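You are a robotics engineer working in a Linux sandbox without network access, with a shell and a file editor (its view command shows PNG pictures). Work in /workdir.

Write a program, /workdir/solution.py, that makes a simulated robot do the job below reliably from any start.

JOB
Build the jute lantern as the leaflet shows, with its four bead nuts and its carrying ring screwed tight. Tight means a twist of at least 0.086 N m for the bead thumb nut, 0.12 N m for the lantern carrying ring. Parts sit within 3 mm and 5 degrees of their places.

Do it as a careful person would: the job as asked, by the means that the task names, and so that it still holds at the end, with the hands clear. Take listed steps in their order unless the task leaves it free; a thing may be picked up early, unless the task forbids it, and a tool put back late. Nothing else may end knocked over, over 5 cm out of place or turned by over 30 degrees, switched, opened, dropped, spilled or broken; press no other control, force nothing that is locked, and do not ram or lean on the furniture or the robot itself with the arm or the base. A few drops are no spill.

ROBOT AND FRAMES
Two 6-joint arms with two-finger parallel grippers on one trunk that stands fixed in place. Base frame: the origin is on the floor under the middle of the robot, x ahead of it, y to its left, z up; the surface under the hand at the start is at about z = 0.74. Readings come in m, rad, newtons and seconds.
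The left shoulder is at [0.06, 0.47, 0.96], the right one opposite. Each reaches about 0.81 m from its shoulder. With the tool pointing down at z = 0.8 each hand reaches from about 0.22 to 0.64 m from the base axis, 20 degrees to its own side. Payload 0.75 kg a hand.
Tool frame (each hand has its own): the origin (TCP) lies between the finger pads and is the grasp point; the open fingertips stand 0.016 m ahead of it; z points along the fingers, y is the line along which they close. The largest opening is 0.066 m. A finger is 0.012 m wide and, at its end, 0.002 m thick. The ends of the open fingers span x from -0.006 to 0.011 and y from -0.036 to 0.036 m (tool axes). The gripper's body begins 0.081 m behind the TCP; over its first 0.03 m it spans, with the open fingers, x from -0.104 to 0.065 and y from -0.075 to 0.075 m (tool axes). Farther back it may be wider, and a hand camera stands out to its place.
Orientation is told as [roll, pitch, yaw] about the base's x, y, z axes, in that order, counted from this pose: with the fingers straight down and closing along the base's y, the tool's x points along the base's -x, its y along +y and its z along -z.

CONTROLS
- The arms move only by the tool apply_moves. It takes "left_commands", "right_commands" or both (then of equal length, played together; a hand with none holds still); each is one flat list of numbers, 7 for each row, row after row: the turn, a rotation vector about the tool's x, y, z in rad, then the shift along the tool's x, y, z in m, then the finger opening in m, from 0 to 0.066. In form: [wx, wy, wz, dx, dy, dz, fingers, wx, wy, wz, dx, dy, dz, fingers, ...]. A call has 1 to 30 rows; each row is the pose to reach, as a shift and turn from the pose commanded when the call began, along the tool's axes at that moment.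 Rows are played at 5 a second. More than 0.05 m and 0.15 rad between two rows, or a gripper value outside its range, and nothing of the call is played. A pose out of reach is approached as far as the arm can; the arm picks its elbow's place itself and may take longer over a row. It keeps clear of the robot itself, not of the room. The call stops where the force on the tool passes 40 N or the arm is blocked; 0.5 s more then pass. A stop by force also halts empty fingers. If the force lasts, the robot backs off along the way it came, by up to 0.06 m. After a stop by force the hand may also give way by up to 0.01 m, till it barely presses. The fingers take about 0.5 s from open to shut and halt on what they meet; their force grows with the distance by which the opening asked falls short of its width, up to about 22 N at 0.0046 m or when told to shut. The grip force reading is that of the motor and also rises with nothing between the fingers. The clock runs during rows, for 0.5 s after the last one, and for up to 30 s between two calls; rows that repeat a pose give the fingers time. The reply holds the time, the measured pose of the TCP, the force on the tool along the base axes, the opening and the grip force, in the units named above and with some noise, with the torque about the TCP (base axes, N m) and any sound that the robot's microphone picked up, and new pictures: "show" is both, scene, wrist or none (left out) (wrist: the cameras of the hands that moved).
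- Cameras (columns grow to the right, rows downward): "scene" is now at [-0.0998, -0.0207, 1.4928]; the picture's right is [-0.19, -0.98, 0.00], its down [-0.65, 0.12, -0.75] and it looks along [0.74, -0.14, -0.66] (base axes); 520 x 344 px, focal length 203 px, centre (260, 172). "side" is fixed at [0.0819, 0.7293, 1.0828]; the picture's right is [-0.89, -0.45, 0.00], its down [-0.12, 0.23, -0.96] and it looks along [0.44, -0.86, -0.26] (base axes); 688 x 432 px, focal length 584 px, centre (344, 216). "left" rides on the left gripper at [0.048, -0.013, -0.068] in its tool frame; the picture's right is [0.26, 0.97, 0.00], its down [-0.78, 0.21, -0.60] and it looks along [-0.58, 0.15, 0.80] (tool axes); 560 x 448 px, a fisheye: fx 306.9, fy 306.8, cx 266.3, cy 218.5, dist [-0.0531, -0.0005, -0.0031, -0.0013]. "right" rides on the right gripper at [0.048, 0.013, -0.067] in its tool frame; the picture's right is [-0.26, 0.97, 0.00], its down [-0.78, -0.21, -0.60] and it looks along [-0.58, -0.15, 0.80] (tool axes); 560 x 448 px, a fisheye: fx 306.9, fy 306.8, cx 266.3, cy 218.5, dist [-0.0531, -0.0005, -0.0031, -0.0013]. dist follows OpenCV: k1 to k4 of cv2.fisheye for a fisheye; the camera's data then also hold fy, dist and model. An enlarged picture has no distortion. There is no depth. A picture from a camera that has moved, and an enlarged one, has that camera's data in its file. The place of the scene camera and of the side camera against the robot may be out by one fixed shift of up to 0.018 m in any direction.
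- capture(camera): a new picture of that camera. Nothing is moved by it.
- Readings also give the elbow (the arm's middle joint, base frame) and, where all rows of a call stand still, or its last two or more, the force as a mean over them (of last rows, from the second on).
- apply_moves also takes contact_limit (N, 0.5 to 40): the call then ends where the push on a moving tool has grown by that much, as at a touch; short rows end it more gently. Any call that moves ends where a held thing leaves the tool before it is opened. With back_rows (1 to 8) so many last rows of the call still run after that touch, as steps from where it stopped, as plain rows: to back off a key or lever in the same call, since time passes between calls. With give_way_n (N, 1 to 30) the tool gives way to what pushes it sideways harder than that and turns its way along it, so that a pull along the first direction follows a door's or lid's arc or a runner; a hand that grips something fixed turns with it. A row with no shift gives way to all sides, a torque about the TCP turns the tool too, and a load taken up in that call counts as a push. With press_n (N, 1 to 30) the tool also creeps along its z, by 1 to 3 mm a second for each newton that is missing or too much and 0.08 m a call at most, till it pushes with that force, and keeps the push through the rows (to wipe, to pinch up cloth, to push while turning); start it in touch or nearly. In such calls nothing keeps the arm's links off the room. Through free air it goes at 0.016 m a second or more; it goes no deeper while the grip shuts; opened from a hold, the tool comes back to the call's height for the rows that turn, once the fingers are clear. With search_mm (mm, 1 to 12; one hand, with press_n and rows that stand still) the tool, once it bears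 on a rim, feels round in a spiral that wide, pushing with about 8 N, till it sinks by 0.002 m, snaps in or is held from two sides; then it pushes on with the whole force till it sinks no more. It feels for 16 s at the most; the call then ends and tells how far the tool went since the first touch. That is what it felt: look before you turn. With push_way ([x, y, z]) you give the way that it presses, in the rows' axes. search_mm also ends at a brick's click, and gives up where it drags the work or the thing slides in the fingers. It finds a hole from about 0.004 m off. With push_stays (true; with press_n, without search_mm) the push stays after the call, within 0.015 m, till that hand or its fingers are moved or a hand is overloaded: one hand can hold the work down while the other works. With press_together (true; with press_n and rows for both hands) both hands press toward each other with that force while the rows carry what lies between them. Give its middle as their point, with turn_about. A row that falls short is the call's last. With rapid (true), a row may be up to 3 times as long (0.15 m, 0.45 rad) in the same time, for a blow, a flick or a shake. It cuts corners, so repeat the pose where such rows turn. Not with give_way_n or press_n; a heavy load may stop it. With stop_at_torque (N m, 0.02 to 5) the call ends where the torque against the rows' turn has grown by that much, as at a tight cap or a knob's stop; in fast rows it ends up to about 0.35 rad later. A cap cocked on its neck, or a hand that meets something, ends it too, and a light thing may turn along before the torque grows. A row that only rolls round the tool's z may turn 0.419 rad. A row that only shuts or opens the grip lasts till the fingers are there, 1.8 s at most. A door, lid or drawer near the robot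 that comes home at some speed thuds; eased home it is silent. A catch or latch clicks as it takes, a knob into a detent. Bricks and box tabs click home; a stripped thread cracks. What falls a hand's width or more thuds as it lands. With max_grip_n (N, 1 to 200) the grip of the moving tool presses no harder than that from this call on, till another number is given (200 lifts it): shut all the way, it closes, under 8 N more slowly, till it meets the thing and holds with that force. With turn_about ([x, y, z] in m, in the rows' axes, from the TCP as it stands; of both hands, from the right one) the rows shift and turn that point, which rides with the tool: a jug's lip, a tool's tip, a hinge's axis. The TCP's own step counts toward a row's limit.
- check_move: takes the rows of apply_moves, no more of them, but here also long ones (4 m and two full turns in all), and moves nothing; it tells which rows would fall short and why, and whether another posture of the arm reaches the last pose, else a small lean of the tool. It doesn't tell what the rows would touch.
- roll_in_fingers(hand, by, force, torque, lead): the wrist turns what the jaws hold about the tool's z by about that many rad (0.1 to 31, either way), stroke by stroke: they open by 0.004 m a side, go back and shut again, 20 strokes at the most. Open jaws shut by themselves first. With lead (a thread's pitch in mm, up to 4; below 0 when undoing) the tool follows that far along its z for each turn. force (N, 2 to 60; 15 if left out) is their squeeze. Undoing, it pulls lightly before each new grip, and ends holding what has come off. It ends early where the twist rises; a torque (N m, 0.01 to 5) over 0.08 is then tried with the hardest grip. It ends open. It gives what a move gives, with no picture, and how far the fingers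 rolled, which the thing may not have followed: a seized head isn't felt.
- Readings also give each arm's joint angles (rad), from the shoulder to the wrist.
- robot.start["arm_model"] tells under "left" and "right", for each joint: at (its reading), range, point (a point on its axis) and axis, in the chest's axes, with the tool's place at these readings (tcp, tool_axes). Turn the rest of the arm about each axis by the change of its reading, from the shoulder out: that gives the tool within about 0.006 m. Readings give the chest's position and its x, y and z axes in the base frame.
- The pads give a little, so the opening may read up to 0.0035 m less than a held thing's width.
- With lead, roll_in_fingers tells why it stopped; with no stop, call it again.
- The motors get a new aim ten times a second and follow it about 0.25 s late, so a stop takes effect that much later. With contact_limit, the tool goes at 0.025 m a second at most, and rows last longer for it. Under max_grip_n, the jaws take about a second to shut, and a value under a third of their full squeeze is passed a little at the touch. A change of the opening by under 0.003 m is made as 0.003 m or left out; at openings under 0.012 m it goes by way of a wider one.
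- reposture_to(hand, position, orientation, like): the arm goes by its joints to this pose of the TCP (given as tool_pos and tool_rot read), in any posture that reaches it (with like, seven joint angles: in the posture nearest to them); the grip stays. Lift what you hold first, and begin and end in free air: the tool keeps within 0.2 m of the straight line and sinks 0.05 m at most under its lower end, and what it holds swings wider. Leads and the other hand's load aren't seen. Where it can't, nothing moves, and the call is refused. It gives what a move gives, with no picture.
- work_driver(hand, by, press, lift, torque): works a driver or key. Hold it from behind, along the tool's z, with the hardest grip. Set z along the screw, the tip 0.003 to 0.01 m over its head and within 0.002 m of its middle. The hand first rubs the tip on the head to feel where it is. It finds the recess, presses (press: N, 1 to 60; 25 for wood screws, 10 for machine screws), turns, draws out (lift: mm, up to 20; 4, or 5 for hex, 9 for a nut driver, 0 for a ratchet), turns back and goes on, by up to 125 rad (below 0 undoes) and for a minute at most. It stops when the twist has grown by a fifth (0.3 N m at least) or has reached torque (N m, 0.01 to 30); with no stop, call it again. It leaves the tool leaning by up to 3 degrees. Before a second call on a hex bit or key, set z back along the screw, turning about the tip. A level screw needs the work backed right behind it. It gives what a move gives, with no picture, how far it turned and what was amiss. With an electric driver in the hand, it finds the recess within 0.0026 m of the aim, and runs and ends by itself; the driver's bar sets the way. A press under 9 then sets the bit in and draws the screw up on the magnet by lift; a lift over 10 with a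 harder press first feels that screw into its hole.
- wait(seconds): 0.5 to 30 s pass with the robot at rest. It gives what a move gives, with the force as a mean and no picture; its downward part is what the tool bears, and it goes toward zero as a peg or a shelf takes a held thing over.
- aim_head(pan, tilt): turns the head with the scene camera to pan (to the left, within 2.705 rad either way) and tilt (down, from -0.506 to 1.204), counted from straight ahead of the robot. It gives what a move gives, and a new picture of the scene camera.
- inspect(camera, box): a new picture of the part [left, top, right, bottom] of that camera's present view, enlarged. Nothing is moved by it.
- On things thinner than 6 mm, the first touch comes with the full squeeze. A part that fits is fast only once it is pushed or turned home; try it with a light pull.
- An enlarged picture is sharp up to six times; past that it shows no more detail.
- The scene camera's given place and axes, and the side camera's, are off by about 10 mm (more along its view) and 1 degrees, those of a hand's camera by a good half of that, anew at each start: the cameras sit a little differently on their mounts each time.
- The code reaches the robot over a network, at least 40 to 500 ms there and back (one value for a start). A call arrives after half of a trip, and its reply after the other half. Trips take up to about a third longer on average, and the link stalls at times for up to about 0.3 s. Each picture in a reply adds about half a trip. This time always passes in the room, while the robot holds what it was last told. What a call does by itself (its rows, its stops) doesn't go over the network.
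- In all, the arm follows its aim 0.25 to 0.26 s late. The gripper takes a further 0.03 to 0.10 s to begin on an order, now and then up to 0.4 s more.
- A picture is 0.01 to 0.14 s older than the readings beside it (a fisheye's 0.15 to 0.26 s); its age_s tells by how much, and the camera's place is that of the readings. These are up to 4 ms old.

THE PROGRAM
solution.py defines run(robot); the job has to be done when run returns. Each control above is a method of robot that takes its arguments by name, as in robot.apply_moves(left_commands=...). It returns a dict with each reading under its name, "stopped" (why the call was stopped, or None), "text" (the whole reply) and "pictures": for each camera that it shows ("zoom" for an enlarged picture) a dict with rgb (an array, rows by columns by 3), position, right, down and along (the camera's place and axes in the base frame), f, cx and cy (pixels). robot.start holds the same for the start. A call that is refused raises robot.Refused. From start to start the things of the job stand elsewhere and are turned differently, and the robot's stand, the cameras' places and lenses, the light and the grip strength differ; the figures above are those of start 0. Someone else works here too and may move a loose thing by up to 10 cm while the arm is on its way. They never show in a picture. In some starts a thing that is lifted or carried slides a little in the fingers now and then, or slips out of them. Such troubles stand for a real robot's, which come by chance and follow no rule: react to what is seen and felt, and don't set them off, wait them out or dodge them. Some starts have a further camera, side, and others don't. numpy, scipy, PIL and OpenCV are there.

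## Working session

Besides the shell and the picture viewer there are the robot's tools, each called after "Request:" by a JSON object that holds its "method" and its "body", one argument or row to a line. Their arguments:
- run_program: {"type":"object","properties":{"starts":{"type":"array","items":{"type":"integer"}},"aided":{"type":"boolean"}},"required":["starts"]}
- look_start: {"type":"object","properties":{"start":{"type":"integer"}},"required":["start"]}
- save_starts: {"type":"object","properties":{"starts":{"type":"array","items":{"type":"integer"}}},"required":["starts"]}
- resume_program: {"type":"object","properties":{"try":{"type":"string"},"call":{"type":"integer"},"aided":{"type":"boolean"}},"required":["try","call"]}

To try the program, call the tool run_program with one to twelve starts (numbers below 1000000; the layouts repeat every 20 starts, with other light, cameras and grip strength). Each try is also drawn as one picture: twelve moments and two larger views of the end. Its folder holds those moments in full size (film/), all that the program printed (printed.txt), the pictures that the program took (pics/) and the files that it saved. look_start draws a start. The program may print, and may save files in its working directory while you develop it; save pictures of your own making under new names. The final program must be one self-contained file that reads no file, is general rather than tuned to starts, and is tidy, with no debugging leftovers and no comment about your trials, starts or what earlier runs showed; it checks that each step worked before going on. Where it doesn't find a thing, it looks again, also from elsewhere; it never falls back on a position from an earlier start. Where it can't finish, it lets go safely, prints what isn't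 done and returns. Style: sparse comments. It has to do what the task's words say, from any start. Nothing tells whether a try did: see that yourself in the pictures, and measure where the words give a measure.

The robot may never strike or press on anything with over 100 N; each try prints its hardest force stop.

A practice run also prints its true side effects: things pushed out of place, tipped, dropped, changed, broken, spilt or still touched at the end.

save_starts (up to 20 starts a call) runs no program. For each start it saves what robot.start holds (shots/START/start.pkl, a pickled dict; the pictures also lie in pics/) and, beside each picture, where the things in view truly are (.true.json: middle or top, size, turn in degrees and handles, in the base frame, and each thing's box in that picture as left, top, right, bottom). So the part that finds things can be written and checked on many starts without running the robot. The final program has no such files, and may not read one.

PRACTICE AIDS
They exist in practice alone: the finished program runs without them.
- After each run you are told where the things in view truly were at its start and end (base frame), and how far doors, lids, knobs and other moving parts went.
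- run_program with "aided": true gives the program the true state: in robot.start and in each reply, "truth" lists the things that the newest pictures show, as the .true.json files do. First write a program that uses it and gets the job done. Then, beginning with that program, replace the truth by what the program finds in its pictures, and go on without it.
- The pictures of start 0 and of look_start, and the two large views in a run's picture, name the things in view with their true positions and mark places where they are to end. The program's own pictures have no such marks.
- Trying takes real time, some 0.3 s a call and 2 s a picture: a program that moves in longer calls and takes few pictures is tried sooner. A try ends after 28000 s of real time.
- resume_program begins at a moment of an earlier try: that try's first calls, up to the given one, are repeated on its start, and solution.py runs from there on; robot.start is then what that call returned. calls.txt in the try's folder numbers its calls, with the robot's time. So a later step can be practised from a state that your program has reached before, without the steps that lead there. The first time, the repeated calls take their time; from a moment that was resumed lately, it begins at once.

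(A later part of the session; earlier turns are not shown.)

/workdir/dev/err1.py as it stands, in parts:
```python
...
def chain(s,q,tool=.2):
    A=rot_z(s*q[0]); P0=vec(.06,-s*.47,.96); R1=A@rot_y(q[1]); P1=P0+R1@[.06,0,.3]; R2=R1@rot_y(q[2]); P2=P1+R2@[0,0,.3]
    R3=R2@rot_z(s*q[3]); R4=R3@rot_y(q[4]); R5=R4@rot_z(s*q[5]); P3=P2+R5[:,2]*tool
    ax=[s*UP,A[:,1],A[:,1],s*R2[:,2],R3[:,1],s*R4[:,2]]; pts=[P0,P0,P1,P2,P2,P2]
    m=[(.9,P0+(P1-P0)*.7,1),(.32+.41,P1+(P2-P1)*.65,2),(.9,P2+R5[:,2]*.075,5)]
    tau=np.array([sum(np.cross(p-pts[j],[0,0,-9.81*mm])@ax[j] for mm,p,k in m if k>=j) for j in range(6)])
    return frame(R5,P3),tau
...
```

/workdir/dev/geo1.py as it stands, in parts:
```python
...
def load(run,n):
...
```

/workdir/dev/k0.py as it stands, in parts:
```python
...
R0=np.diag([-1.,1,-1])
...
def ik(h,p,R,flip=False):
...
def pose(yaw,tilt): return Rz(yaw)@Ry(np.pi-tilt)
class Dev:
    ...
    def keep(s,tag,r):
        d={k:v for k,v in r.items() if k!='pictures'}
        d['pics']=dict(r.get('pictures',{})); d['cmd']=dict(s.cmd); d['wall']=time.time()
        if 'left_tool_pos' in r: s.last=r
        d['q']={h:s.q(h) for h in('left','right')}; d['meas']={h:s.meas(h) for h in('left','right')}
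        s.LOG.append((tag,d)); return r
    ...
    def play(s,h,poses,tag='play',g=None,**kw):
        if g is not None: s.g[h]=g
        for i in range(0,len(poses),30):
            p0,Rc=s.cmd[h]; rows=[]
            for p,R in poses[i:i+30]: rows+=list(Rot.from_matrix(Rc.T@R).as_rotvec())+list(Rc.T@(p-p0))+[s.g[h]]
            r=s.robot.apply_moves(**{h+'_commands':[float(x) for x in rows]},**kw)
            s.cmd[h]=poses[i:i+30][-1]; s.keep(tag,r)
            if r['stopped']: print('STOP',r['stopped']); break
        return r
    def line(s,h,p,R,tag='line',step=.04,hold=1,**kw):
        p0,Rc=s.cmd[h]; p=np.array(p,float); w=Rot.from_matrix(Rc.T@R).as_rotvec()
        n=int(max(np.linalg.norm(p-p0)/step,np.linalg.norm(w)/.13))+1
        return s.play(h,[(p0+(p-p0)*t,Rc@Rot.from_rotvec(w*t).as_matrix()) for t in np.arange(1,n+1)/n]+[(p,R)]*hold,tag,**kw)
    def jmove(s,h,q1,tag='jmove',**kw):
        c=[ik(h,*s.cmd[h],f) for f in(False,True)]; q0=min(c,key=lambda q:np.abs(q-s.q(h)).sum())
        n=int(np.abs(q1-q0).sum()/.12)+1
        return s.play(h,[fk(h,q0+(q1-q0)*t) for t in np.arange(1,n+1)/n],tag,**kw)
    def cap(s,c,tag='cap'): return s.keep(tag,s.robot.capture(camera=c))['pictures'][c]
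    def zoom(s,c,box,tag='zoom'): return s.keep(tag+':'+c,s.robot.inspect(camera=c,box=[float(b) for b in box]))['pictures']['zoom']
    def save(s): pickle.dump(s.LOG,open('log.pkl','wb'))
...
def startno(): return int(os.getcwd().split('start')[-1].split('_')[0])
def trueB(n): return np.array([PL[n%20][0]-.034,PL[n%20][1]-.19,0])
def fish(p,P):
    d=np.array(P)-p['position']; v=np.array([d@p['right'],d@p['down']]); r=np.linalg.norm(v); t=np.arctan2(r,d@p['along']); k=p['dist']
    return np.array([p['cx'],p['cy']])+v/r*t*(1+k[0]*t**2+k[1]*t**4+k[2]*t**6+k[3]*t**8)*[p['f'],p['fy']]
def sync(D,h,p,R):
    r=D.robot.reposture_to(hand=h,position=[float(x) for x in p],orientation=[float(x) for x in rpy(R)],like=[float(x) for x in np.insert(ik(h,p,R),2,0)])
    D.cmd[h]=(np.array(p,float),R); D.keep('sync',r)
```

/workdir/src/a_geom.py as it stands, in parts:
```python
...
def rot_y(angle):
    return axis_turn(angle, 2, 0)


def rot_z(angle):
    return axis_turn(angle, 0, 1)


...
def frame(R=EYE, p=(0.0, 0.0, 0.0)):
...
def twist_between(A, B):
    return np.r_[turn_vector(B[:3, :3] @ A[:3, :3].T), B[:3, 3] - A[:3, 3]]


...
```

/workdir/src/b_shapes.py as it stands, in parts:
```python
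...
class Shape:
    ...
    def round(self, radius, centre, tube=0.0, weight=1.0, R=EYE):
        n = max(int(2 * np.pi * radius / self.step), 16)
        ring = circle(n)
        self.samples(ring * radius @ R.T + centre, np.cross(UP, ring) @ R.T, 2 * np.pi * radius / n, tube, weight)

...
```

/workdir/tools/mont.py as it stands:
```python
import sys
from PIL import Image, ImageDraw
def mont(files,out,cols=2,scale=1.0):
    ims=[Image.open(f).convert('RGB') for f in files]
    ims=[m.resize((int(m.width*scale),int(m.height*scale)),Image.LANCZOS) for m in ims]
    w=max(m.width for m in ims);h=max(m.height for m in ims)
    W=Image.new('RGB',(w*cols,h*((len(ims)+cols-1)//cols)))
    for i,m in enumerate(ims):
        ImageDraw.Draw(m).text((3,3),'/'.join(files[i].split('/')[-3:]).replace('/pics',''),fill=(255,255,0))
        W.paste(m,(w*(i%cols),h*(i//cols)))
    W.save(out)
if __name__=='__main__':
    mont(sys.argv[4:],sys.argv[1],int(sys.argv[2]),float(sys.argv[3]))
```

```bash
cd /workdir; cat > dev/fr.py <<'E'
exec(open('/workdir/dev/err1.py').read().split("data={}")[0])
sys.path.insert(0,'/workdir/dev'); import k0
np.set_printoptions(precision=1)
for run in('005_start17','005_start4'):
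  L=pickle.load(open(f'/workdir/runs/{run}/log.pkl','rb'))
  for h in('right',):
    prev=None
    for tag,e in L:
        if tag!='jmove': continue
        q=k0.ik(h,*e['meas'][h]); c=k0.ik(h,*e['cmd'][h])
        if prev is not None and np.abs(c-prev).max()>1e-3: print(np.sign(c-prev),(q-c)*1e3,chain(1,q)[1][1:3],e[h+'_ft_force'])
        prev=c
L=pickle.load(open(f'/workdir/runs/005_start0/log.pkl','rb')) if os.path.exists('/workdir/runs/005_start0/log.pkl') else []
print(len(L))
E
python dev/fr.py | cut -c1-150; tail -5 runs/005_start0/printed.txt; sed -n 1,30p runs/005_start0/calls.txt | cut -c1-200
```

```text
[ 1.  1.  1. -1. -1.  1.] [-3.9  6.   2.6  7.   8.2 -7.4] [9.4 4.1] [-2.3, -5.7, 0.4]
[-1. -1.  1.  1. -1. -1.] [  5.9  52.7  -5.4 -10.9   4.1  12.2] [8.8 4.1] [9.8, 8.3, 0.5]
[ 1. -1.  1. -1. -1.  1.] [-3.2 41.7 -1.3  4.8  6.1 -3.4] [6.9 3.8] [5.5, 7.2, -1.8]
[ 1. -1.  1. -1. -1.  1.] [-3.5 41.3 -2.5  3.4  8.1 -8.3] [6.3 3.7] [5.0, 6.7, -1.8]
[-1.  1. -1.  1.  1. -1.] [ 2.6  3.9  7.1 -9.2  3.1  6.8] [6.9 3.8] [-4.5, -2.7, 0.7]
[-1.  1. -1.  1.  1. -1.] [  7.2  -1.2  16.6 -10.5  -9.7   8.8] [7.3 3.8] [-6.6, -2.8, -0.4]
[ 1.  1. -1. -1.  1.  1.] [-2.9  5.2 10.2  6.9 -1.8 -5.9] [8.  3.8] [-5.0, -7.1, -0.1]
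[ 1.  1. -1. -1.  1.  1.] [-3.8  4.1 12.  10.4 -4.3 -8. ] [8.6 3.9] [-2.1, -10.0, -0.5]
[-1. -1. -1.  1.  1. -1.] [ 1.6 18.6  8.  -2.3 -7.3  4.1] [8.6 3.9] [-5.7, -5.8, -4.8]
[-1. -1. -1.  1.  1. -1.] [ 2.9 20.4  4.4 -5.3 -1.5  3.8] [8.5 3.8] [-5.8, -5.9, -5.0]
[-1. -1.  1. -1. -1.  1.] [ 4.4 40.9 -8.8  2.7 15.1 -2.5] [5.7 3.8] [7.6, 4.5, 0.8]
[-1. -1.  1. -1. -1.  1.] [ 3.8 31.9 -0.6  4.5  3.4 -5.4] [4.5 3.6] [6.6, 4.5, -0.7]
[-1.  1. -1.  1.  1. -1.] [  3.   -3.3  18.9  -0.7 -10.7   0.7] [6.1 3.8] [-7.5, -0.6, -2.0]
[-1.  1. -1.  1.  1. -1.] [ 5.8  1.8 15.3 -6.9 -7.   8.2] [6.4 3.8] [-7.4, 0.7, -1.7]
[ 1.  1. -1. -1.  1.  1.] [-4.   3.6 11.1  3.7 -2.1 -5.5] [7.5 3.9] [-7.9, -4.3, -1.5]
[ 1.  1. -1. -1.  1.  1.] [-3.5  3.5 12.8  4.3 -5.2 -4. ] [7.9 3.9] [-8.3, -5.3, -1.5]
[ 1.  1.  1.  1. -1. -1.] [-2.5  4.8  0.8 -0.6  8.5  8.7] [8.  3.9] [0.2, -0.2, 2.6]
[ 1. -1.  1. -1. -1.  1.] [-1.9 40.4 -5.2  1.9  8.8 -0.2] [5.7 3.6] [6.1, 5.6, -1.4]
[ 1. -1.  1. -1. -1.  1.] [ -3.8  34.3  -4.5  16.   10.5 -15.2] [4.8 3.4] [4.4, 6.1, -1.9]
[ 1.  1. -1.  1.  1. -1.] [-1.  -2.  14.7 -4.7 -9.7  7.1] [5.4 3.6] [-4.5, -6.0, -1.1]
[-1.  1. -1.  1.  1. -1.] [ 3.2  2.3 11.9  1.2  0.   3.7] [6.1 3.6] [-5.5, -4.2, 0.4]
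[-1. -1.  1. -1.  1.  1.] [11.  21.5  1.1 -0.3 -3.5 -0. ] [2.4 4. ] [5.8, 1.8, 1.0]
[ 1. -1.  1. -1. -1.  1.] [-3.9 42.7 -2.8  5.3  4.7 -5.3] [7.8 4. ] [6.2, 8.8, 0.0]
[-1. -1.  1.  1. -1. -1.] [ 3.  39.3  0.3 -5.5  4.5  7.7] [7.5 4. ] [7.5, 4.4, -0.8]
[ 1. -1.  1. -1. -1.  1.] [-3.4 35.3 -4.   6.   9.3 -8.1] [5.1 3.7] [5.1, 5.1, -1.4]
[ 1. -1.  1. -1. -1.  1.] [-0.4 30.6 -1.7 -8.8 10.8  9.4] [4.7 3.6] [5.8, 5.7, -1.0]
[-1.  1. -1.  1.  1. -1.] [ 4.9  0.1 15.3 -7.3 -7.5  8.1] [5.8 3.6] [-5.8, -2.4, -0.9]
[-1.  1. -1.  1.  1. -1.] [ 2.2  1.3 16.2 -8.2 -8.6  6.8] [6.5 3.6] [-6.4, -1.5, 0.1]
[ 1.  1. -1. -1. -1.  1.] [-1.8  2.6 14.2  1.5 -4.1 -3.4] [6.5 3.5] [-3.3, -4.1, 0.8]
[ 1.  1. -1. -1. -1.  1.] [-3.8  2.2 14.   9.9 -3.7 -5.7] [6.6 3.7] [-1.4, -7.0, -0.5]
[-1.  1. -1.  1.  1. -1.] [ 4.1  1.2 19.2 -4.1 -9.9  5.6] [8.2 4. ] [-6.5, -9.2, -4.2]
[-1.  1. -1.  1.  1. -1.] [ 1.9  3.7 19.2 -3.5 -7.7  3.1] [8.6 3.8] [-7.4, -6.1, -3.9]
[-1. -1.  1. -1. -1.  1.] [ 4.7 34.3 -6.8 -0.1  9.7 -2.2] [5.3 3.9] [8.1, 2.5, 0.0]
[-1. -1.  1. -1. -1.  1.] [ 0.9 26.5 -4.   2.3  9.6 -8.1] [3.8 3.7] [6.9, 1.4, -0.1]
[-1.  1. -1.  1.  1. -1.] [ 3.   3.4 13.8 -6.  -6.5  7.7] [6.2 3.8] [-7.5, 1.9, -1.4]
[-1.  1. -1.  1.  1. -1.] [ 0.9  4.1 11.3 -2.8 -2.2  3.7] [6.5 3.8] [-7.6, 2.5, -1.2]
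[ 1.  1. -1. -1.  1.  1.] [-3.6  3.9 10.5  1.3 -2.7 -7.1] [6.9 3.8] [-8.1, -2.3, -1.3]
[ 1.  1. -1. -1.  1.  1.] [-5.6  2.8 12.4  5.1 -3.7 -8.8] [7.  3.8] [-7.8, -3.8, -2.4]
[ 1.  1.  1.  1. -1. -1.] [-3.7  3.7 -1.  -1.   6.3  2.6] [7.  3.8] [1.8, 0.9, 3.3]
[ 1. -1.  1. -1. -1.  1.] [ 0.2 29.8 -3.3 -8.2  8.9  9.3] [4.  3.5] [6.0, 4.6, -2.6]
[ 1. -1.  1. -1. -1.  1.] [ -7.8  25.9  -7.5  28.3  10.3 -31. ] [3.5 3.4] [5.5, 2.8, 0.1]
[ 1.  1. -1.  1.  1. -1.] [-4.9 -0.3 12.5 -1.8 -4.8  5.9] [3.8 3.5] [-4.6, -4.0, -1.7]
[-1.  1. -1.  1.  1. -1.] [ 2.9 -1.6 15.3 -2.7 -3.5 11.2] [4.9 3.5] [-6.1, -2.7, -1.0]
[-1. -1. -1. -1.  1.  1.] [ 3.7 24.5 10.6 -2.4 -4.9 -5.3] [2.4 4. ] [1.1, 0.3, -5.3]
0
           ~~~~~~~~~~~~^^
Refused: row 2 steps farther than a row can; nothing moved
1 1.5 s reposture_to
2 3.6 s reposture_to
3 8.9 s apply_moves
4 10.3 s apply_moves
5 11.2 s apply_moves
6 12.1 s apply_moves
7 13.0 s apply_moves
8 14.0 s apply_moves
9 14.9 s apply_moves
10 15.9 s apply_moves
11 16.8 s apply_moves
12 17.7 s apply_moves
13 18.6 s apply_moves
14 19.5 s apply_moves
15 20.4 s apply_moves
16 21.3 s apply_moves
17 22.2 s apply_moves
18 23.1 s apply_moves
19 24.0 s apply_moves
20 24.9 s apply_moves
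21 25.9 s apply_moves
22 26.8 s apply_moves
23 27.7 s apply_moves
24 28.7 s apply_moves
25 31.6 s apply_moves
26 34.5 s apply_moves
27 37.4 s apply_moves
28 40.3 s apply_moves
29 43.3 s apply_moves
30 46.2 s apply_moves
```

```bash
cd /workdir; cat > dev/fr2.py <<'E'
exec(open('/workdir/dev/err1.py').read().split("data={}")[0])
sys.path.insert(0,'/workdir/dev'); import k0
R=[]
for f in glob.glob('/workdir/runs/00[45]*/log.pkl'):
  for tag,e in pickle.load(open(f,'rb')):
    if 'right_tool_pos' in e:
      for h,s in(('right',1),('left',-1)):
        if 'cmd' in e: R.append((s,e['q'][h],frame(e['meas'][h][1],e['meas'][h][0]),e['cmd'][h],np.r_[e[h+'_ft_force'],e[h+'_moment']],f,h))
print(len(R))
def fk(s,q,x):
    A=rot_z(s*q[0]); R1=A@rot_y(q[1]); R2=R1@rot_y(q[2]);R5=R2@rot_z(s*q[3])@rot_y(q[4])@rot_z(s*q[5])
    return frame(R5,vec(.06+x[0],-s*(.47+x[1]),.96+x[2])+R1@[.06+x[3],0,.3+x[4]]+R2@[0,0,.3+x[5]]+R5@[x[6],0,.2+x[7]])
def res(x): return np.concatenate([twist_between(fk(r[0],r[1],x),r[2])[3:] for r in R])
x=least_squares(res,np.zeros(8)).x; print(x*1e3,res(x).std()*1e3,res(0*x).std()*1e3)
for f in sorted({r[5] for r in R}):
  for hh in('right','left'):
    A=[];Y=[]
    for s,q,T,c,F,ff,h in R:
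        if ff!=f or h!=hh: continue
        qq=k0.ik(h,T[:3,3],T[:3,:3]); cc=k0.ik(h,*c)
        J=np.array([twist_between(chain(s,qq)[0],chain(s,qq+np.eye(6)[i]*1e-6)[0])/1e-6 for i in range(6)])
        if np.abs(qq-cc).max()<.06: Y.append(J[:,:3]@F[3:]+J[:,3:]@F[:3]); A.append((qq-cc,chain(s,qq)[1]))
    A=np.array(A);Y=np.array(Y)
    if len(A)<20: continue
    out=[]
    for j in range(6):
        X=np.c_[A[:,0,j],A[:,1,j],np.ones(len(A))]; k=np.linalg.lstsq(X,Y[:,j],rcond=None)[0]; out.append(f'{k[0]:.0f},{k[1]:.2f},{k[2]:.2f}({(X@k-Y[:,j]).std():.2f}/{Y[:,j].std():.2f})')
    print(f[14:24],hh,*out)
E
python dev/fr2.py
```

```text
462
[ 0.08 -0.06 -0.18 -0.32  0.05 -0.16  0.02 -0.34] 0.2340971145112103 0.34122331124732763
004_start0 right 33,0.00,0.11(0.24/0.26) 89,-0.06,0.60(0.64/1.27) 199,1.14,-5.91(0.73/1.59) 16,-1.00,-0.14(0.15/0.17) 97,0.72,-0.24(0.51/0.79) 4,0.00,0.03(0.05/0.05)
004_start0 left -225,0.00,-0.25(0.10/0.10) 510,-80.38,132.53(0.11/0.11) -266,1672.81,-6733.33(0.19/0.20) 89249,-9026.07,-265.68(0.10/0.11) -198,-158004.52,237.55(0.11/0.11) 9,0.00,0.03(0.02/0.02)
004_start1 right 20,-0.00,0.09(0.25/0.26) 71,0.07,-0.14(0.62/1.11) 170,-0.53,1.18(0.79/1.39) 11,-0.73,-0.08(0.13/0.14) 108,0.25,-0.05(0.54/0.75) 2,-0.00,0.01(0.04/0.04)
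004_start1 left -12,0.00,0.06(0.09/0.09) -298,58.66,-97.95(0.12/0.13) -388,221.35,-895.71(0.19/0.20) 47734,72832.04,-0.06(0.10/0.10) -84,-78.42,-1.84(0.11/0.11) -9,0.00,0.00(0.02/0.02)
004_start2 right 21,-0.00,0.03(0.26/0.27) 73,0.02,-0.21(0.59/1.14) 195,1.12,-5.43(0.65/1.54) 13,-0.97,-0.07(0.16/0.17) 97,1.20,-0.30(0.61/0.83) 3,0.00,0.02(0.04/0.04)
004_start2 left 35,0.00,0.36(0.12/0.12) 11107,-1694.54,2793.04(0.12/0.12) 256,-137.03,548.84(0.17/0.17) 198856,303945.22,1.29(0.12/0.12) 529,-4959.17,4.43(0.09/0.10) 53,-0.00,0.41(0.02/0.02)
005_start1 right 26,0.00,-0.01(0.34/0.36) -1,0.08,-0.16(0.45/0.49) 258,-3.28,11.13(0.94/2.02) -8,0.68,0.04(0.16/0.17) -111,2.79,-0.66(1.21/1.30) -1,0.00,-0.01(0.02/0.03)
005_start1 left 7,0.00,0.09(0.34/0.34) -18,0.09,0.02(0.54/0.64) 247,-1.89,5.79(1.13/2.18) -26,1.22,0.03(0.14/0.16) 17,-4.05,-0.47(1.35/1.38) 1,0.00,0.01(0.02/0.02)
005_start4 right 32,0.00,0.05(0.32/0.33) -2,-0.04,0.80(0.46/0.47) 210,-0.34,0.35(0.81/1.63) -3,0.93,0.01(0.11/0.14) -37,-2.03,-0.08(0.93/1.01) 1,0.00,-0.00(0.03/0.03)
005_start4 left 53,0.00,0.05(0.37/0.40) -4,0.06,-0.13(0.58/0.62) 223,-1.57,4.77(1.32/2.10) 3,-0.02,0.08(0.17/0.17) -129,4.07,-0.46(1.25/1.38) -0,0.00,0.00(0.02/0.02)
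```

```bash
cd /workdir; python - <<'E'
import sys; sys.path.insert(0,'dev')
exec(open('dev/lib.py').read())
for n in range(20):
    B=trueB(n); print(n,B[:2],[(t['name'].split()[-1][:4],*np.round((np.array(t['centre'])-B)*1e3).astype(int).tolist(),t['tilt']) for t in truth(n) if t['name'].split()[-1] in('nut','socket','candle')])
E
cat > solution.py <<'E'
import sys; sys.path.insert(0,'/workdir/dev')
from k0 import *
import json,glob
def truth(n):
    seen={}
    for f in glob.glob(f'/workdir/shots/{n%20}/pics/*.true.json'):
        for t in json.load(open(f))['things']: seen[(t['name'],tuple(t['centre']))]=t
    return [seen[k] for k in sorted(seen)]
def run(robot):
    D=Dev(robot); h='right'; n=startno(); B=trueB(n)
    sync(D,'left',[0.28,0.45,1.05],R0); sync(D,'right',[0.28,-0.4,1.05],R0)
    rng=np.random.default_rng(n)
    if n in(20,21):
        p,R=([0.5,-0.1,1.0],pose(0.5,0.7)) if n==20 else ([0.42,-0.15,.98],pose(0.0,0.25))
        q0=ik(h,p,R); D.jmove(h,q0-.06); D.jmove(h,q0,tag=('arr',q0))
        for i in range(3): D.play(h,[fk(h,q0)],tag=('hold',q0))
        for i in range(1,21): D.play(h,[fk(h,q0+i*.001)],tag=('fine',q0+i*.001))
        A=np.array([1,4,2,1.5,1.5,1.5])*1e-3; q1=q0+.02
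        for i in range(1,15): D.play(h,[fk(h,q1-i*A)],tag=('rev',q1-i*A))
        q1=q1-14*A
        for i in range(1,21): D.play(h,[fk(h,q1-i*.001)],tag=('fine-',q1-i*.001))
        q1=q1-.02
        for i in range(1,15): D.play(h,[fk(h,q1+i*A)],tag=('rev+',q1+i*A))
        A=np.array([4,18,9,5,6,6])*1e-3
        for mode in range(2):
            for k in range(8):
                q=q0+rng.uniform(-.005,.005,6)
                seq=[[1.5,1.5,0,-1.3,-1.3,0,1.1,1.1,0,-1,-1,0,.8,.8,0],[2,0,-1.8,0,1.6,0,-1.4,0,1.3,0,-1.2,0,1.1,0,-1,0,.9,0,-.8,0]][mode]
                D.play(h,[fk(h,q+a*A) for a in seq],tag=('dith',q))
        for k in range(10):
            D.jmove(h,q0+rng.uniform(-.03,.03,6)-.08); D.play(h,[fk(h,q0-a*.03) for a in(1,.75,.5,.25,.1,0,0)],tag=('rep',q0))
        # press on the mat
        p=B+[-.13,0,.80]; p[1]=-.045 if n==20 else -.04; R=pose(0.7,.5 if n==20 else .2)
        D.g[h]=0; D.jmove(h,ik(h,p+[0,0,.15],R)); D.line(h,p,R)
        for i in range(1,30):
            c=p-[0,0,.002*i]; r=D.play(h,[(c,R)],tag=('press',ik(h,c,R)))
            if abs(r[h+'_ft_force'][2])>20 or r['stopped']: break
        D.line(h,p+[0,0,.1],R)
    else:
        pic=D.keep('head',robot.aim_head(pan=float(np.arctan2(B[1],B[0]+.1)),tilt=0.86))['pictures']['scene']
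        T=truth(n); pos=lambda k:[np.array(t['centre']) for t in T if t['name'].endswith(k)]
        def look(h,X,yaw,el,dist,w):
            s=1 if h=='right' else -1
            d=np.array([np.cos(yaw)*np.cos(el),np.sin(yaw)*np.cos(el),-np.sin(el)]); R=pose(yaw,np.pi/2-el-.95)
            p=X-d*dist-R@[.048,s*.013,-.068]; q=ik(h,p,R)
            if np.linalg.norm(fk(h,q)[0]-p)>1e-3 or q[2]<.3 or np.abs(q[[3,5]]).max()>2.9 or q[4]>2.1 or q[4]<.2 or p[2]<.92 or p[0]>B[0]+.06: return False
            D.jmove(h,q); D.play(h,[D.cmd[h]]); pic=D.cap(h); u=np.clip(fish(pic,X),[100,60],[460,388])
            if w: D.zoom(h,[u[0]-w,u[1]-w,u[0]+w,u[1]+w])
            return True
        for h,s in(('right',1),('left',-1)):
            k=0
            while k<22:
                X=B+[rng.uniform(-.1,.05),rng.uniform(-.2,.1)*s,.78]
                k+=look(h,X,s*rng.uniform(-1.2,2.2),rng.uniform(.2,1.1),rng.uniform(.2,.35),0)
            for X in pos('candle' if s>0 else 'socket')+[x for x in pos('nut') if (B[1]-x[1])*s>0][:1]+([B+[-.046,-.046,.885]] if s>0 else []):
                k=0
                for t in range(300):
                    k+=look(h,X,s*rng.uniform(-1.2,2.2),rng.uniform(.1,1.1),rng.uniform(.13,.32),47)
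                    if k==3: break
            D.jmove(h,ik(h,[0.28,-s*0.45,1.05],R0))
    print('robot',D.last['time_s'],len(D.LOG))
    D.save()
E
```

```text
0 [ 0.51 -0.05] [('cand', -169, -285, 28, 0), ('nut', -199, -126, 3, 37), ('nut', -183, 156, 7, 0), ('nut', -169, -203, 7, 0), ('nut', -167, -59, 7, 0), ('sock', -68, 353, 9, 0)]
1 [ 0.56 -0.05] [('cand', -77, -377, 28, 0), ('nut', -209, -117, 1, 90), ('nut', -200, 306, 3, 37), ('nut', -188, 3, 7, 0), ('nut', -176, 225, 7, 0), ('sock', -78, 280, 9, 0)]
2 [ 0.56 -0.05] [('cand', -51, -414, 19, 0), ('nut', -168, -96, 7, 0), ('nut', -168, 95, 7, 0), ('nut', -156, -23, 7, 0), ('nut', -135, -250, 7, 0), ('sock', -158, 334, 9, 0)]
3 [ 0.51 -0.2 ] [('cand', -158, -287, 28, 0), ('nut', -187, 116, 7, 0), ('nut', -166, -136, 7, 0), ('nut', -134, -82, 7, 0), ('nut', -73, -220, 7, 0), ('sock', -146, 273, 9, 0)]
4 [ 0.46 -0.1 ] [('cand', -57, -327, 28, 0), ('nut', -190, -187, 7, 0), ('nut', -174, -73, 7, 0), ('nut', -167, 14, 7, 0), ('nut', -81, -224, 7, 0), ('sock', -138, 384, 9, 0)]
5 [ 0.51 -0.15] [('cand', 37, -323, 28, 0), ('nut', -209, -44, 1, 90), ('nut', -190, -204, 7, 0), ('nut', -170, 207, 7, 0), ('nut', -89, -145, 7, 0), ('sock', -93, 264, 9, 0)]
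6 [ 0.51 -0.1 ] [('cand', 120, -314, 28, 0), ('nut', -209, 32, 1, 90), ('nut', -176, -115, 7, 0), ('nut', -172, -201, 7, 0), ('nut', -83, 222, 7, 0), ('sock', -100, 359, 9, 0)]
7 [ 0.51 -0.2 ] [('cand', 148, -271, 24, 19), ('nut', -189, -62, 7, 0), ('nut', -170, 229, 7, 0), ('nut', -61, -141, 7, 0), ('nut', -53, -96, 7, 0), ('sock', 26, 382, 9, 0)]
8 [ 0.56 -0.1 ] [('cand', 125, -283, 28, 0), ('nut', -201, -66, 3, 36), ('nut', -180, 127, 7, 0), ('nut', -179, -349, 7, 0), ('nut', -131, -87, 7, 0), ('sock', -126, 258, 9, 0)]
9 [ 0.51 -0.15] [('cand', -131, -260, 28, 0), ('nut', -209, 201, 1, 90), ('nut', -187, -238, 7, 0), ('nut', -185, -337, 7, 0), ('nut', -178, 42, 7, 0), ('sock', -95, 400, 7, 17)]
10 [ 0.46 -0.2 ] [('cand', 39, -310, 28, 0), ('nut', -174, 141, 7, 0), ('nut', -113, -252, 7, 0), ('nut', -80, -155, 7, 0), ('nut', -73, -229, 7, 0), ('sock', -152, 357, 9, 0)]
11 [ 0.46 -0.2 ] [('cand', -24, -412, 19, 0), ('nut', -187, 56, 7, 0), ('nut', -181, 203, 7, 0), ('nut', -155, 10, 7, 0), ('nut', -145, -89, 7, 0), ('sock', -89, 367, 9, 0)]
12 [ 0.51 -0.05] [('cand', -69, -383, 28, 0), ('nut', -189, -149, 7, 0), ('nut', -175, -50, 7, 0), ('nut', -170, 15, 7, 0), ('nut', -69, -203, 7, 0), ('sock', -137, 331, 9, 0)]
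13 [ 0.51 -0.15] [('cand', -159, -410, 19, 0), ('nut', -210, -54, 1, 90), ('nut', -189, 248, 7, 0), ('nut', -166, 28, 7, 0), ('nut', -72, -165, 7, 0), ('sock', -107, 388, 9, 0)]
14 [ 0.51 -0.1 ] [('cand', -100, -259, 28, 0), ('nut', -206, 189, 1, 90), ('nut', -200, -285, 3, 34), ('nut', -182, 64, 7, 0), ('nut', -181, -194, 7, 0), ('sock', 127, 313, 9, 0)]
15 [ 0.51 -0.05] [('cand', 182, -298, 10, 91), ('nut', -200, -127, 3, 34), ('nut', -187, -56, 7, 0), ('nut', -176, 66, 7, 0), ('nut', -172, 183, 7, 0), ('sock', -80, 278, 9, 0)]
16 [ 0.56 -0.15] [('cand', -142, -256, 28, 0), ('nut', -200, 112, 3, 34), ('nut', -172, 221, 7, 0), ('nut', -131, 43, 7, 0), ('nut', -86, 232, 7, 0), ('sock', -115, 383, 9, 0)]
17 [0.46 0.01] [('cand', -100, -285, 28, 0), ('nut', -182, -73, 7, 0), ('nut', -177, -199, 7, 0), ('nut', -162, -240, 7, 0), ('nut', -75, 193, 7, 0), ('sock', -144, 367, 9, 0)]
18 [ 0.46 -0.15] [('cand', 35, -338, 28, 0), ('nut', -182, 25, 7, 0), ('nut', -175, -301, 7, 0), ('nut', -144, 30, 7, 0), ('nut', -79, -206, 7, 0), ('sock', -93, 379, 9, 0)]
19 [ 0.51 -0.15] [('cand', -71, -317, 28, 0), ('nut', -201, 108, 3, 32), ('nut', -188, -74, 7, 0), ('nut', -181, -26, 7, 0), ('nut', -174, 160, 7, 0), ('sock', -116, 373, 9, 0)]
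```

Request:
{"method": "run_program", "body": {
  "starts": [20,21,30,38]
}}

```text
start 20: the program crashed; ended at 145 s after 95 calls; force stops 0; side effects: none; picture: runs/006_start20/film.png
truly, at the start (base frame, m): brass candle socket middle [0.438, 0.308, 0.758], turned 70.0 degrees; battery candle middle [0.337, -0.33, 0.777], turned -174.0 degrees; grooved lantern post middle [0.375, 0.155, 0.802], turned 90.0 degrees; grooved lantern post middle [0.375, 0.09, 0.802], turned 180.0 degrees; grooved lantern post middle [0.375, -0.18, 0.802], turned 90.0 degrees; grooved lantern post middle [0.375, -0.245, 0.802], turned 180.0 degrees; rosette panel middle [0.485, 0.29, 0.8], turned -90.0 degrees; rosette panel middle [0.585, -0.38, 0.8], turned -90.0 degrees; lattice panel middle [0.485, -0.38, 0.8], turned -90.0 degrees; lattice panel middle [0.585, 0.29, 0.8], turned -90.0 degrees; lantern top plate middle [0.54, 0.145, 0.761], turned -90.0 degrees; lantern roof middle [0.54, -0.235, 0.787], turned -90.0 degrees; bead thumb nut middle [0.337, -0.248, 0.756], turned 143.0 degrees; bead thumb nut middle [0.323, 0.111, 0.756], turned 65.0 degrees; bead thumb nut middle [0.307, -0.171, 0.752], turned 49.0 degrees; bead thumb nut middle [0.339, -0.104, 0.756], turned 103.0 degrees
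truly, at the end (base frame, m): brass candle socket middle [0.438, 0.308, 0.758], turned 70.0 degrees; battery candle middle [0.337, -0.33, 0.777], turned -174.0 degrees; grooved lantern post middle [0.375, 0.155, 0.802], turned 90.0 degrees; grooved lantern post middle [0.375, 0.09, 0.802], turned 180.0 degrees; grooved lantern post middle [0.375, -0.18, 0.802], turned 90.0 degrees; grooved lantern post middle [0.375, -0.245, 0.802], turned 180.0 degrees; rosette panel middle [0.485, 0.29, 0.8], turned -90.0 degrees; rosette panel middle [0.585, -0.38, 0.8], turned -90.0 degrees; lattice panel middle [0.485, -0.38, 0.8], turned -90.0 degrees; lattice panel middle [0.585, 0.29, 0.8], turned -90.0 degrees; lantern top plate middle [0.54, 0.145, 0.761], turned -90.0 degrees; lantern roof middle [0.54, -0.235, 0.787], turned -90.0 degrees; bead thumb nut middle [0.337, -0.248, 0.756], turned 143.0 degrees; bead thumb nut middle [0.323, 0.111, 0.756], turned 65.0 degrees; bead thumb nut middle [0.307, -0.171, 0.752], turned 49.0 degrees; bead thumb nut middle [0.339, -0.104, 0.756], turned 103.0 degrees
Traceback (most recent call last):
  File "solution.py", line 31, in run
    D.jmove(h,q0+rng.uniform(-.03,.03,6)-.08); D.play(h,[fk(h,q0-a*.03) for a in(1,.75,.5,.25,.1,0,0)],tag=('rep',q0))
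                                               ~~~~~~^^^^^^^^^^^^^^^^^^^^^^^^^^^^^^^^^^^^^^^^^^^^^^^^^^^^^^^^^^^^^^^^^
  File "/workdir/dev/k0.py", line 41, in play
    r=s.robot.apply_moves(**{h+'_commands':[float(x) for x in rows]},**kw)
Refused: row 1 steps farther than a row can; nothing moved

start 21: the program crashed; ended at 140 s after 93 calls; force stops 0; side effects: none; picture: runs/006_start21/film.png
truly, at the start (base frame, m): brass candle socket middle [0.478, 0.235, 0.758], turned -5.0 degrees; battery candle middle [0.479, -0.422, 0.777], turned 36.0 degrees; grooved lantern post middle [0.425, 0.155, 0.802], turned 90.0 degrees; grooved lantern post middle [0.425, 0.09, 0.802], turned 180.0 degrees; grooved lantern post middle [0.425, -0.18, 0.802], turned 90.0 degrees; grooved lantern post middle [0.425, -0.245, 0.802], turned 180.0 degrees; rosette panel middle [0.535, 0.29, 0.8], turned -90.0 degrees; rosette panel middle [0.635, -0.38, 0.8], turned -90.0 degrees; lattice panel middle [0.535, -0.38, 0.8], turned -90.0 degrees; lattice panel middle [0.635, 0.29, 0.8], turned -90.0 degrees; lantern top plate middle [0.59, 0.145, 0.761], turned -90.0 degrees; lantern roof middle [0.579, -0.22, 0.787], turned -73.0 degrees; bead thumb nut middle [0.356, 0.261, 0.752], turned 158.0 degrees; bead thumb nut middle [0.368, -0.042, 0.756], turned -43.0 degrees; bead thumb nut middle [0.38, 0.18, 0.756], turned 96.0 degrees; bead thumb nut middle [0.347, -0.162, 0.75], turned -97.0 degrees
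truly, at the end (base frame, m): brass candle socket middle [0.478, 0.235, 0.758], turned -5.0 degrees; battery candle middle [0.479, -0.422, 0.777], turned 36.0 degrees; grooved lantern post middle [0.425, 0.155, 0.802], turned 90.0 degrees; grooved lantern post middle [0.425, 0.09, 0.802], turned 180.0 degrees; grooved lantern post middle [0.425, -0.18, 0.802], turned 90.0 degrees; grooved lantern post middle [0.425, -0.245, 0.802], turned 180.0 degrees; rosette panel middle [0.535, 0.29, 0.8], turned -90.0 degrees; rosette panel middle [0.635, -0.38, 0.8], turned -90.0 degrees; lattice panel middle [0.535, -0.38, 0.8], turned -90.0 degrees; lattice panel middle [0.635, 0.29, 0.8], turned -90.0 degrees; lantern top plate middle [0.59, 0.145, 0.761], turned -90.0 degrees; lantern roof middle [0.579, -0.22, 0.787], turned -73.0 degrees; bead thumb nut middle [0.356, 0.261, 0.752], turned 158.0 degrees; bead thumb nut middle [0.368, -0.042, 0.756], turned -43.0 degrees; bead thumb nut middle [0.38, 0.18, 0.756], turned 96.0 degrees; bead thumb nut middle [0.347, -0.162, 0.75], turned -97.0 degrees
Traceback (most recent call last):
  File "solution.py", line 31, in run
    D.jmove(h,q0+rng.uniform(-.03,.03,6)-.08); D.play(h,[fk(h,q0-a*.03) for a in(1,.75,.5,.25,.1,0,0)],tag=('rep',q0))
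                                               ~~~~~~^^^^^^^^^^^^^^^^^^^^^^^^^^^^^^^^^^^^^^^^^^^^^^^^^^^^^^^^^^^^^^^^^
  File "/workdir/dev/k0.py", line 41, in play
    r=s.robot.apply_moves(**{h+'_commands':[float(x) for x in rows]},**kw)
Refused: row 1 steps farther than a row can; nothing moved

start 30: the program ran to its end; ended at 390 s after 210 calls; force stops 0; side effects: none; picture: runs/006_start30/film.png
truly, at the start (base frame, m): brass candle socket middle [0.304, 0.162, 0.758], turned 35.0 degrees; battery candle middle [0.495, -0.505, 0.777], turned 107.0 degrees; grooved lantern post middle [0.325, 0.005, 0.802], turned 90.0 degrees; grooved lantern post middle [0.325, -0.06, 0.802], turned 180.0 degrees; grooved lantern post middle [0.325, -0.33, 0.802], turned 90.0 degrees; grooved lantern post middle [0.325, -0.395, 0.802], turned 180.0 degrees; rosette panel middle [0.435, 0.14, 0.8], turned -90.0 degrees; rosette panel middle [0.535, -0.53, 0.8], turned -90.0 degrees; lattice panel middle [0.435, -0.53, 0.8], turned -90.0 degrees; lattice panel middle [0.535, 0.14, 0.8], turned -90.0 degrees; lantern top plate middle [0.49, -0.005, 0.761], turned -90.0 degrees; lantern roof middle [0.49, -0.385, 0.787], turned -90.0 degrees; bead thumb nut middle [0.282, -0.054, 0.756], turned 174.0 degrees; bead thumb nut middle [0.376, -0.35, 0.756], turned 25.0 degrees; bead thumb nut middle [0.383, -0.424, 0.756], turned 162.0 degrees; bead thumb nut middle [0.343, -0.447, 0.756], turned 36.0 degrees
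truly, at the end (base frame, m): brass candle socket middle [0.304, 0.162, 0.758], turned 35.0 degrees; battery candle middle [0.495, -0.505, 0.777], turned 107.0 degrees; grooved lantern post middle [0.325, 0.005, 0.802], turned 90.0 degrees; grooved lantern post middle [0.325, -0.06, 0.802], turned 180.0 degrees; grooved lantern post middle [0.325, -0.33, 0.802], turned 90.0 degrees; grooved lantern post middle [0.325, -0.395, 0.802], turned 180.0 degrees; rosette panel middle [0.435, 0.14, 0.8], turned -90.0 degrees; rosette panel middle [0.535, -0.53, 0.8], turned -90.0 degrees; lattice panel middle [0.435, -0.53, 0.8], turned -90.0 degrees; lattice panel middle [0.535, 0.14, 0.8], turned -90.0 degrees; lantern top plate middle [0.49, -0.005, 0.761], turned -90.0 degrees; lantern roof middle [0.49, -0.385, 0.787], turned -90.0 degrees; bead thumb nut middle [0.282, -0.054, 0.756], turned 174.0 degrees; bead thumb nut middle [0.376, -0.35, 0.756], turned 25.0 degrees; bead thumb nut middle [0.383, -0.424, 0.756], turned 162.0 degrees; bead thumb nut middle [0.343, -0.447, 0.756], turned 36.0 degrees
robot 390.2 210

start 38: the program ran to its end; ended at 381 s after 206 calls; force stops 0; side effects: none; picture: runs/006_start38/film.png
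truly, at the start (base frame, m): brass candle socket middle [0.363, 0.234, 0.758], turned 98.0 degrees; battery candle middle [0.491, -0.483, 0.777], turned 119.0 degrees; grooved lantern post middle [0.325, 0.055, 0.802], turned 90.0 degrees; grooved lantern post middle [0.325, -0.01, 0.802], turned -180.0 degrees; grooved lantern post middle [0.325, -0.28, 0.802], turned 90.0 degrees; grooved lantern post middle [0.325, -0.345, 0.802], turned -180.0 degrees; rosette panel middle [0.435, 0.19, 0.8], turned -90.0 degrees; rosette panel middle [0.535, -0.48, 0.8], turned -90.0 degrees; lattice panel middle [0.435, -0.48, 0.8], turned -90.0 degrees; lattice panel middle [0.535, 0.19, 0.8], turned -90.0 degrees; lantern top plate middle [0.49, 0.045, 0.761], turned -90.0 degrees; lantern roof middle [0.49, -0.335, 0.787], turned -90.0 degrees; bead thumb nut middle [0.312, -0.115, 0.756], turned -170.0 degrees; bead thumb nut middle [0.377, -0.351, 0.756], turned 116.0 degrees; bead thumb nut middle [0.281, -0.446, 0.756], turned -115.0 degrees; bead thumb nut middle [0.274, -0.12, 0.756], turned -15.0 degrees
truly, at the end (base frame, m): brass candle socket middle [0.363, 0.234, 0.758], turned 98.0 degrees; battery candle middle [0.491, -0.483, 0.777], turned 119.0 degrees; grooved lantern post middle [0.325, 0.055, 0.802], turned 90.0 degrees; grooved lantern post middle [0.325, -0.01, 0.802], turned -180.0 degrees; grooved lantern post middle [0.325, -0.28, 0.802], turned 90.0 degrees; grooved lantern post middle [0.325, -0.345, 0.802], turned -180.0 degrees; rosette panel middle [0.435, 0.19, 0.8], turned -90.0 degrees; rosette panel middle [0.535, -0.48, 0.8], turned -90.0 degrees; lattice panel middle [0.435, -0.48, 0.8], turned -90.0 degrees; lattice panel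 middle [0.535, 0.19, 0.8], turned -90.0 degrees; lantern top plate middle [0.49, 0.045, 0.761], turned -90.0 degrees; lantern roof middle [0.49, -0.335, 0.787], turned -90.0 degrees; bead thumb nut middle [0.312, -0.115, 0.756], turned -170.0 degrees; bead thumb nut middle [0.377, -0.351, 0.756], turned 116.0 degrees; bead thumb nut middle [0.281, -0.446, 0.756], turned -115.0 degrees; bead thumb nut middle [0.274, -0.12, 0.756], turned -15.0 degrees
robot 380.8 206
```

```bash
cd /workdir; ls runs/006_start2[01] runs/006_start3*; sed -n 1,6p runs/006_start20/calls.txt
python - <<'E'
s=open('dev/k0.py').read()
s=s.replace("""        if g is not None: s.g[h]=g
""","""        if g is not None: s.g[h]=g
        fine=[]; p0,Rc=s.cmd[h]
        for p,R in poses:
            p=np.array(p,float); w=Rot.from_matrix(Rc.T@R).as_rotvec(); n=int(max(np.linalg.norm(p-p0)/.049,np.linalg.norm(w)/.148))+1
            fine+=[(p0+(p-p0)*t,Rc@Rot.from_rotvec(w*t).as_matrix()) for t in np.arange(1,n+1)/n]; p0,Rc=p,R
        poses=fine
""")
open('dev/k0.py','w').write(s)
s=open('solution.py').read()
s=s.replace("def run(robot):\n    D=Dev(robot); h=","def run(robot):\n    D=Dev(robot)\n    try: go(D,robot)\n    finally: D.save()\ndef go(D,robot):\n    h=")
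open('solution.py','w').write(s)
E
python tools/mont.py /tmp/a.png 6 0.55 $(ls runs/006_start30/pics/*zoom.png | head -15) $(ls runs/006_start38/pics/*zoom.png | head -15)
```

```text
runs/006_start20:
calls.txt
film
film.png
pics
printed.txt
solution.py

runs/006_start21:
calls.txt
film
film.png
pics
printed.txt
solution.py

runs/006_start30:
calls.txt
film
film.png
log.pkl
pics
printed.txt
solution.py

runs/006_start38:
calls.txt
film
film.png
log.pkl
pics
printed.txt
solution.py
1 1.7 s reposture_to
2 3.6 s reposture_to
3 9.5 s apply_moves
4 11.0 s apply_moves
5 11.8 s apply_moves
6 12.7 s apply_moves
```

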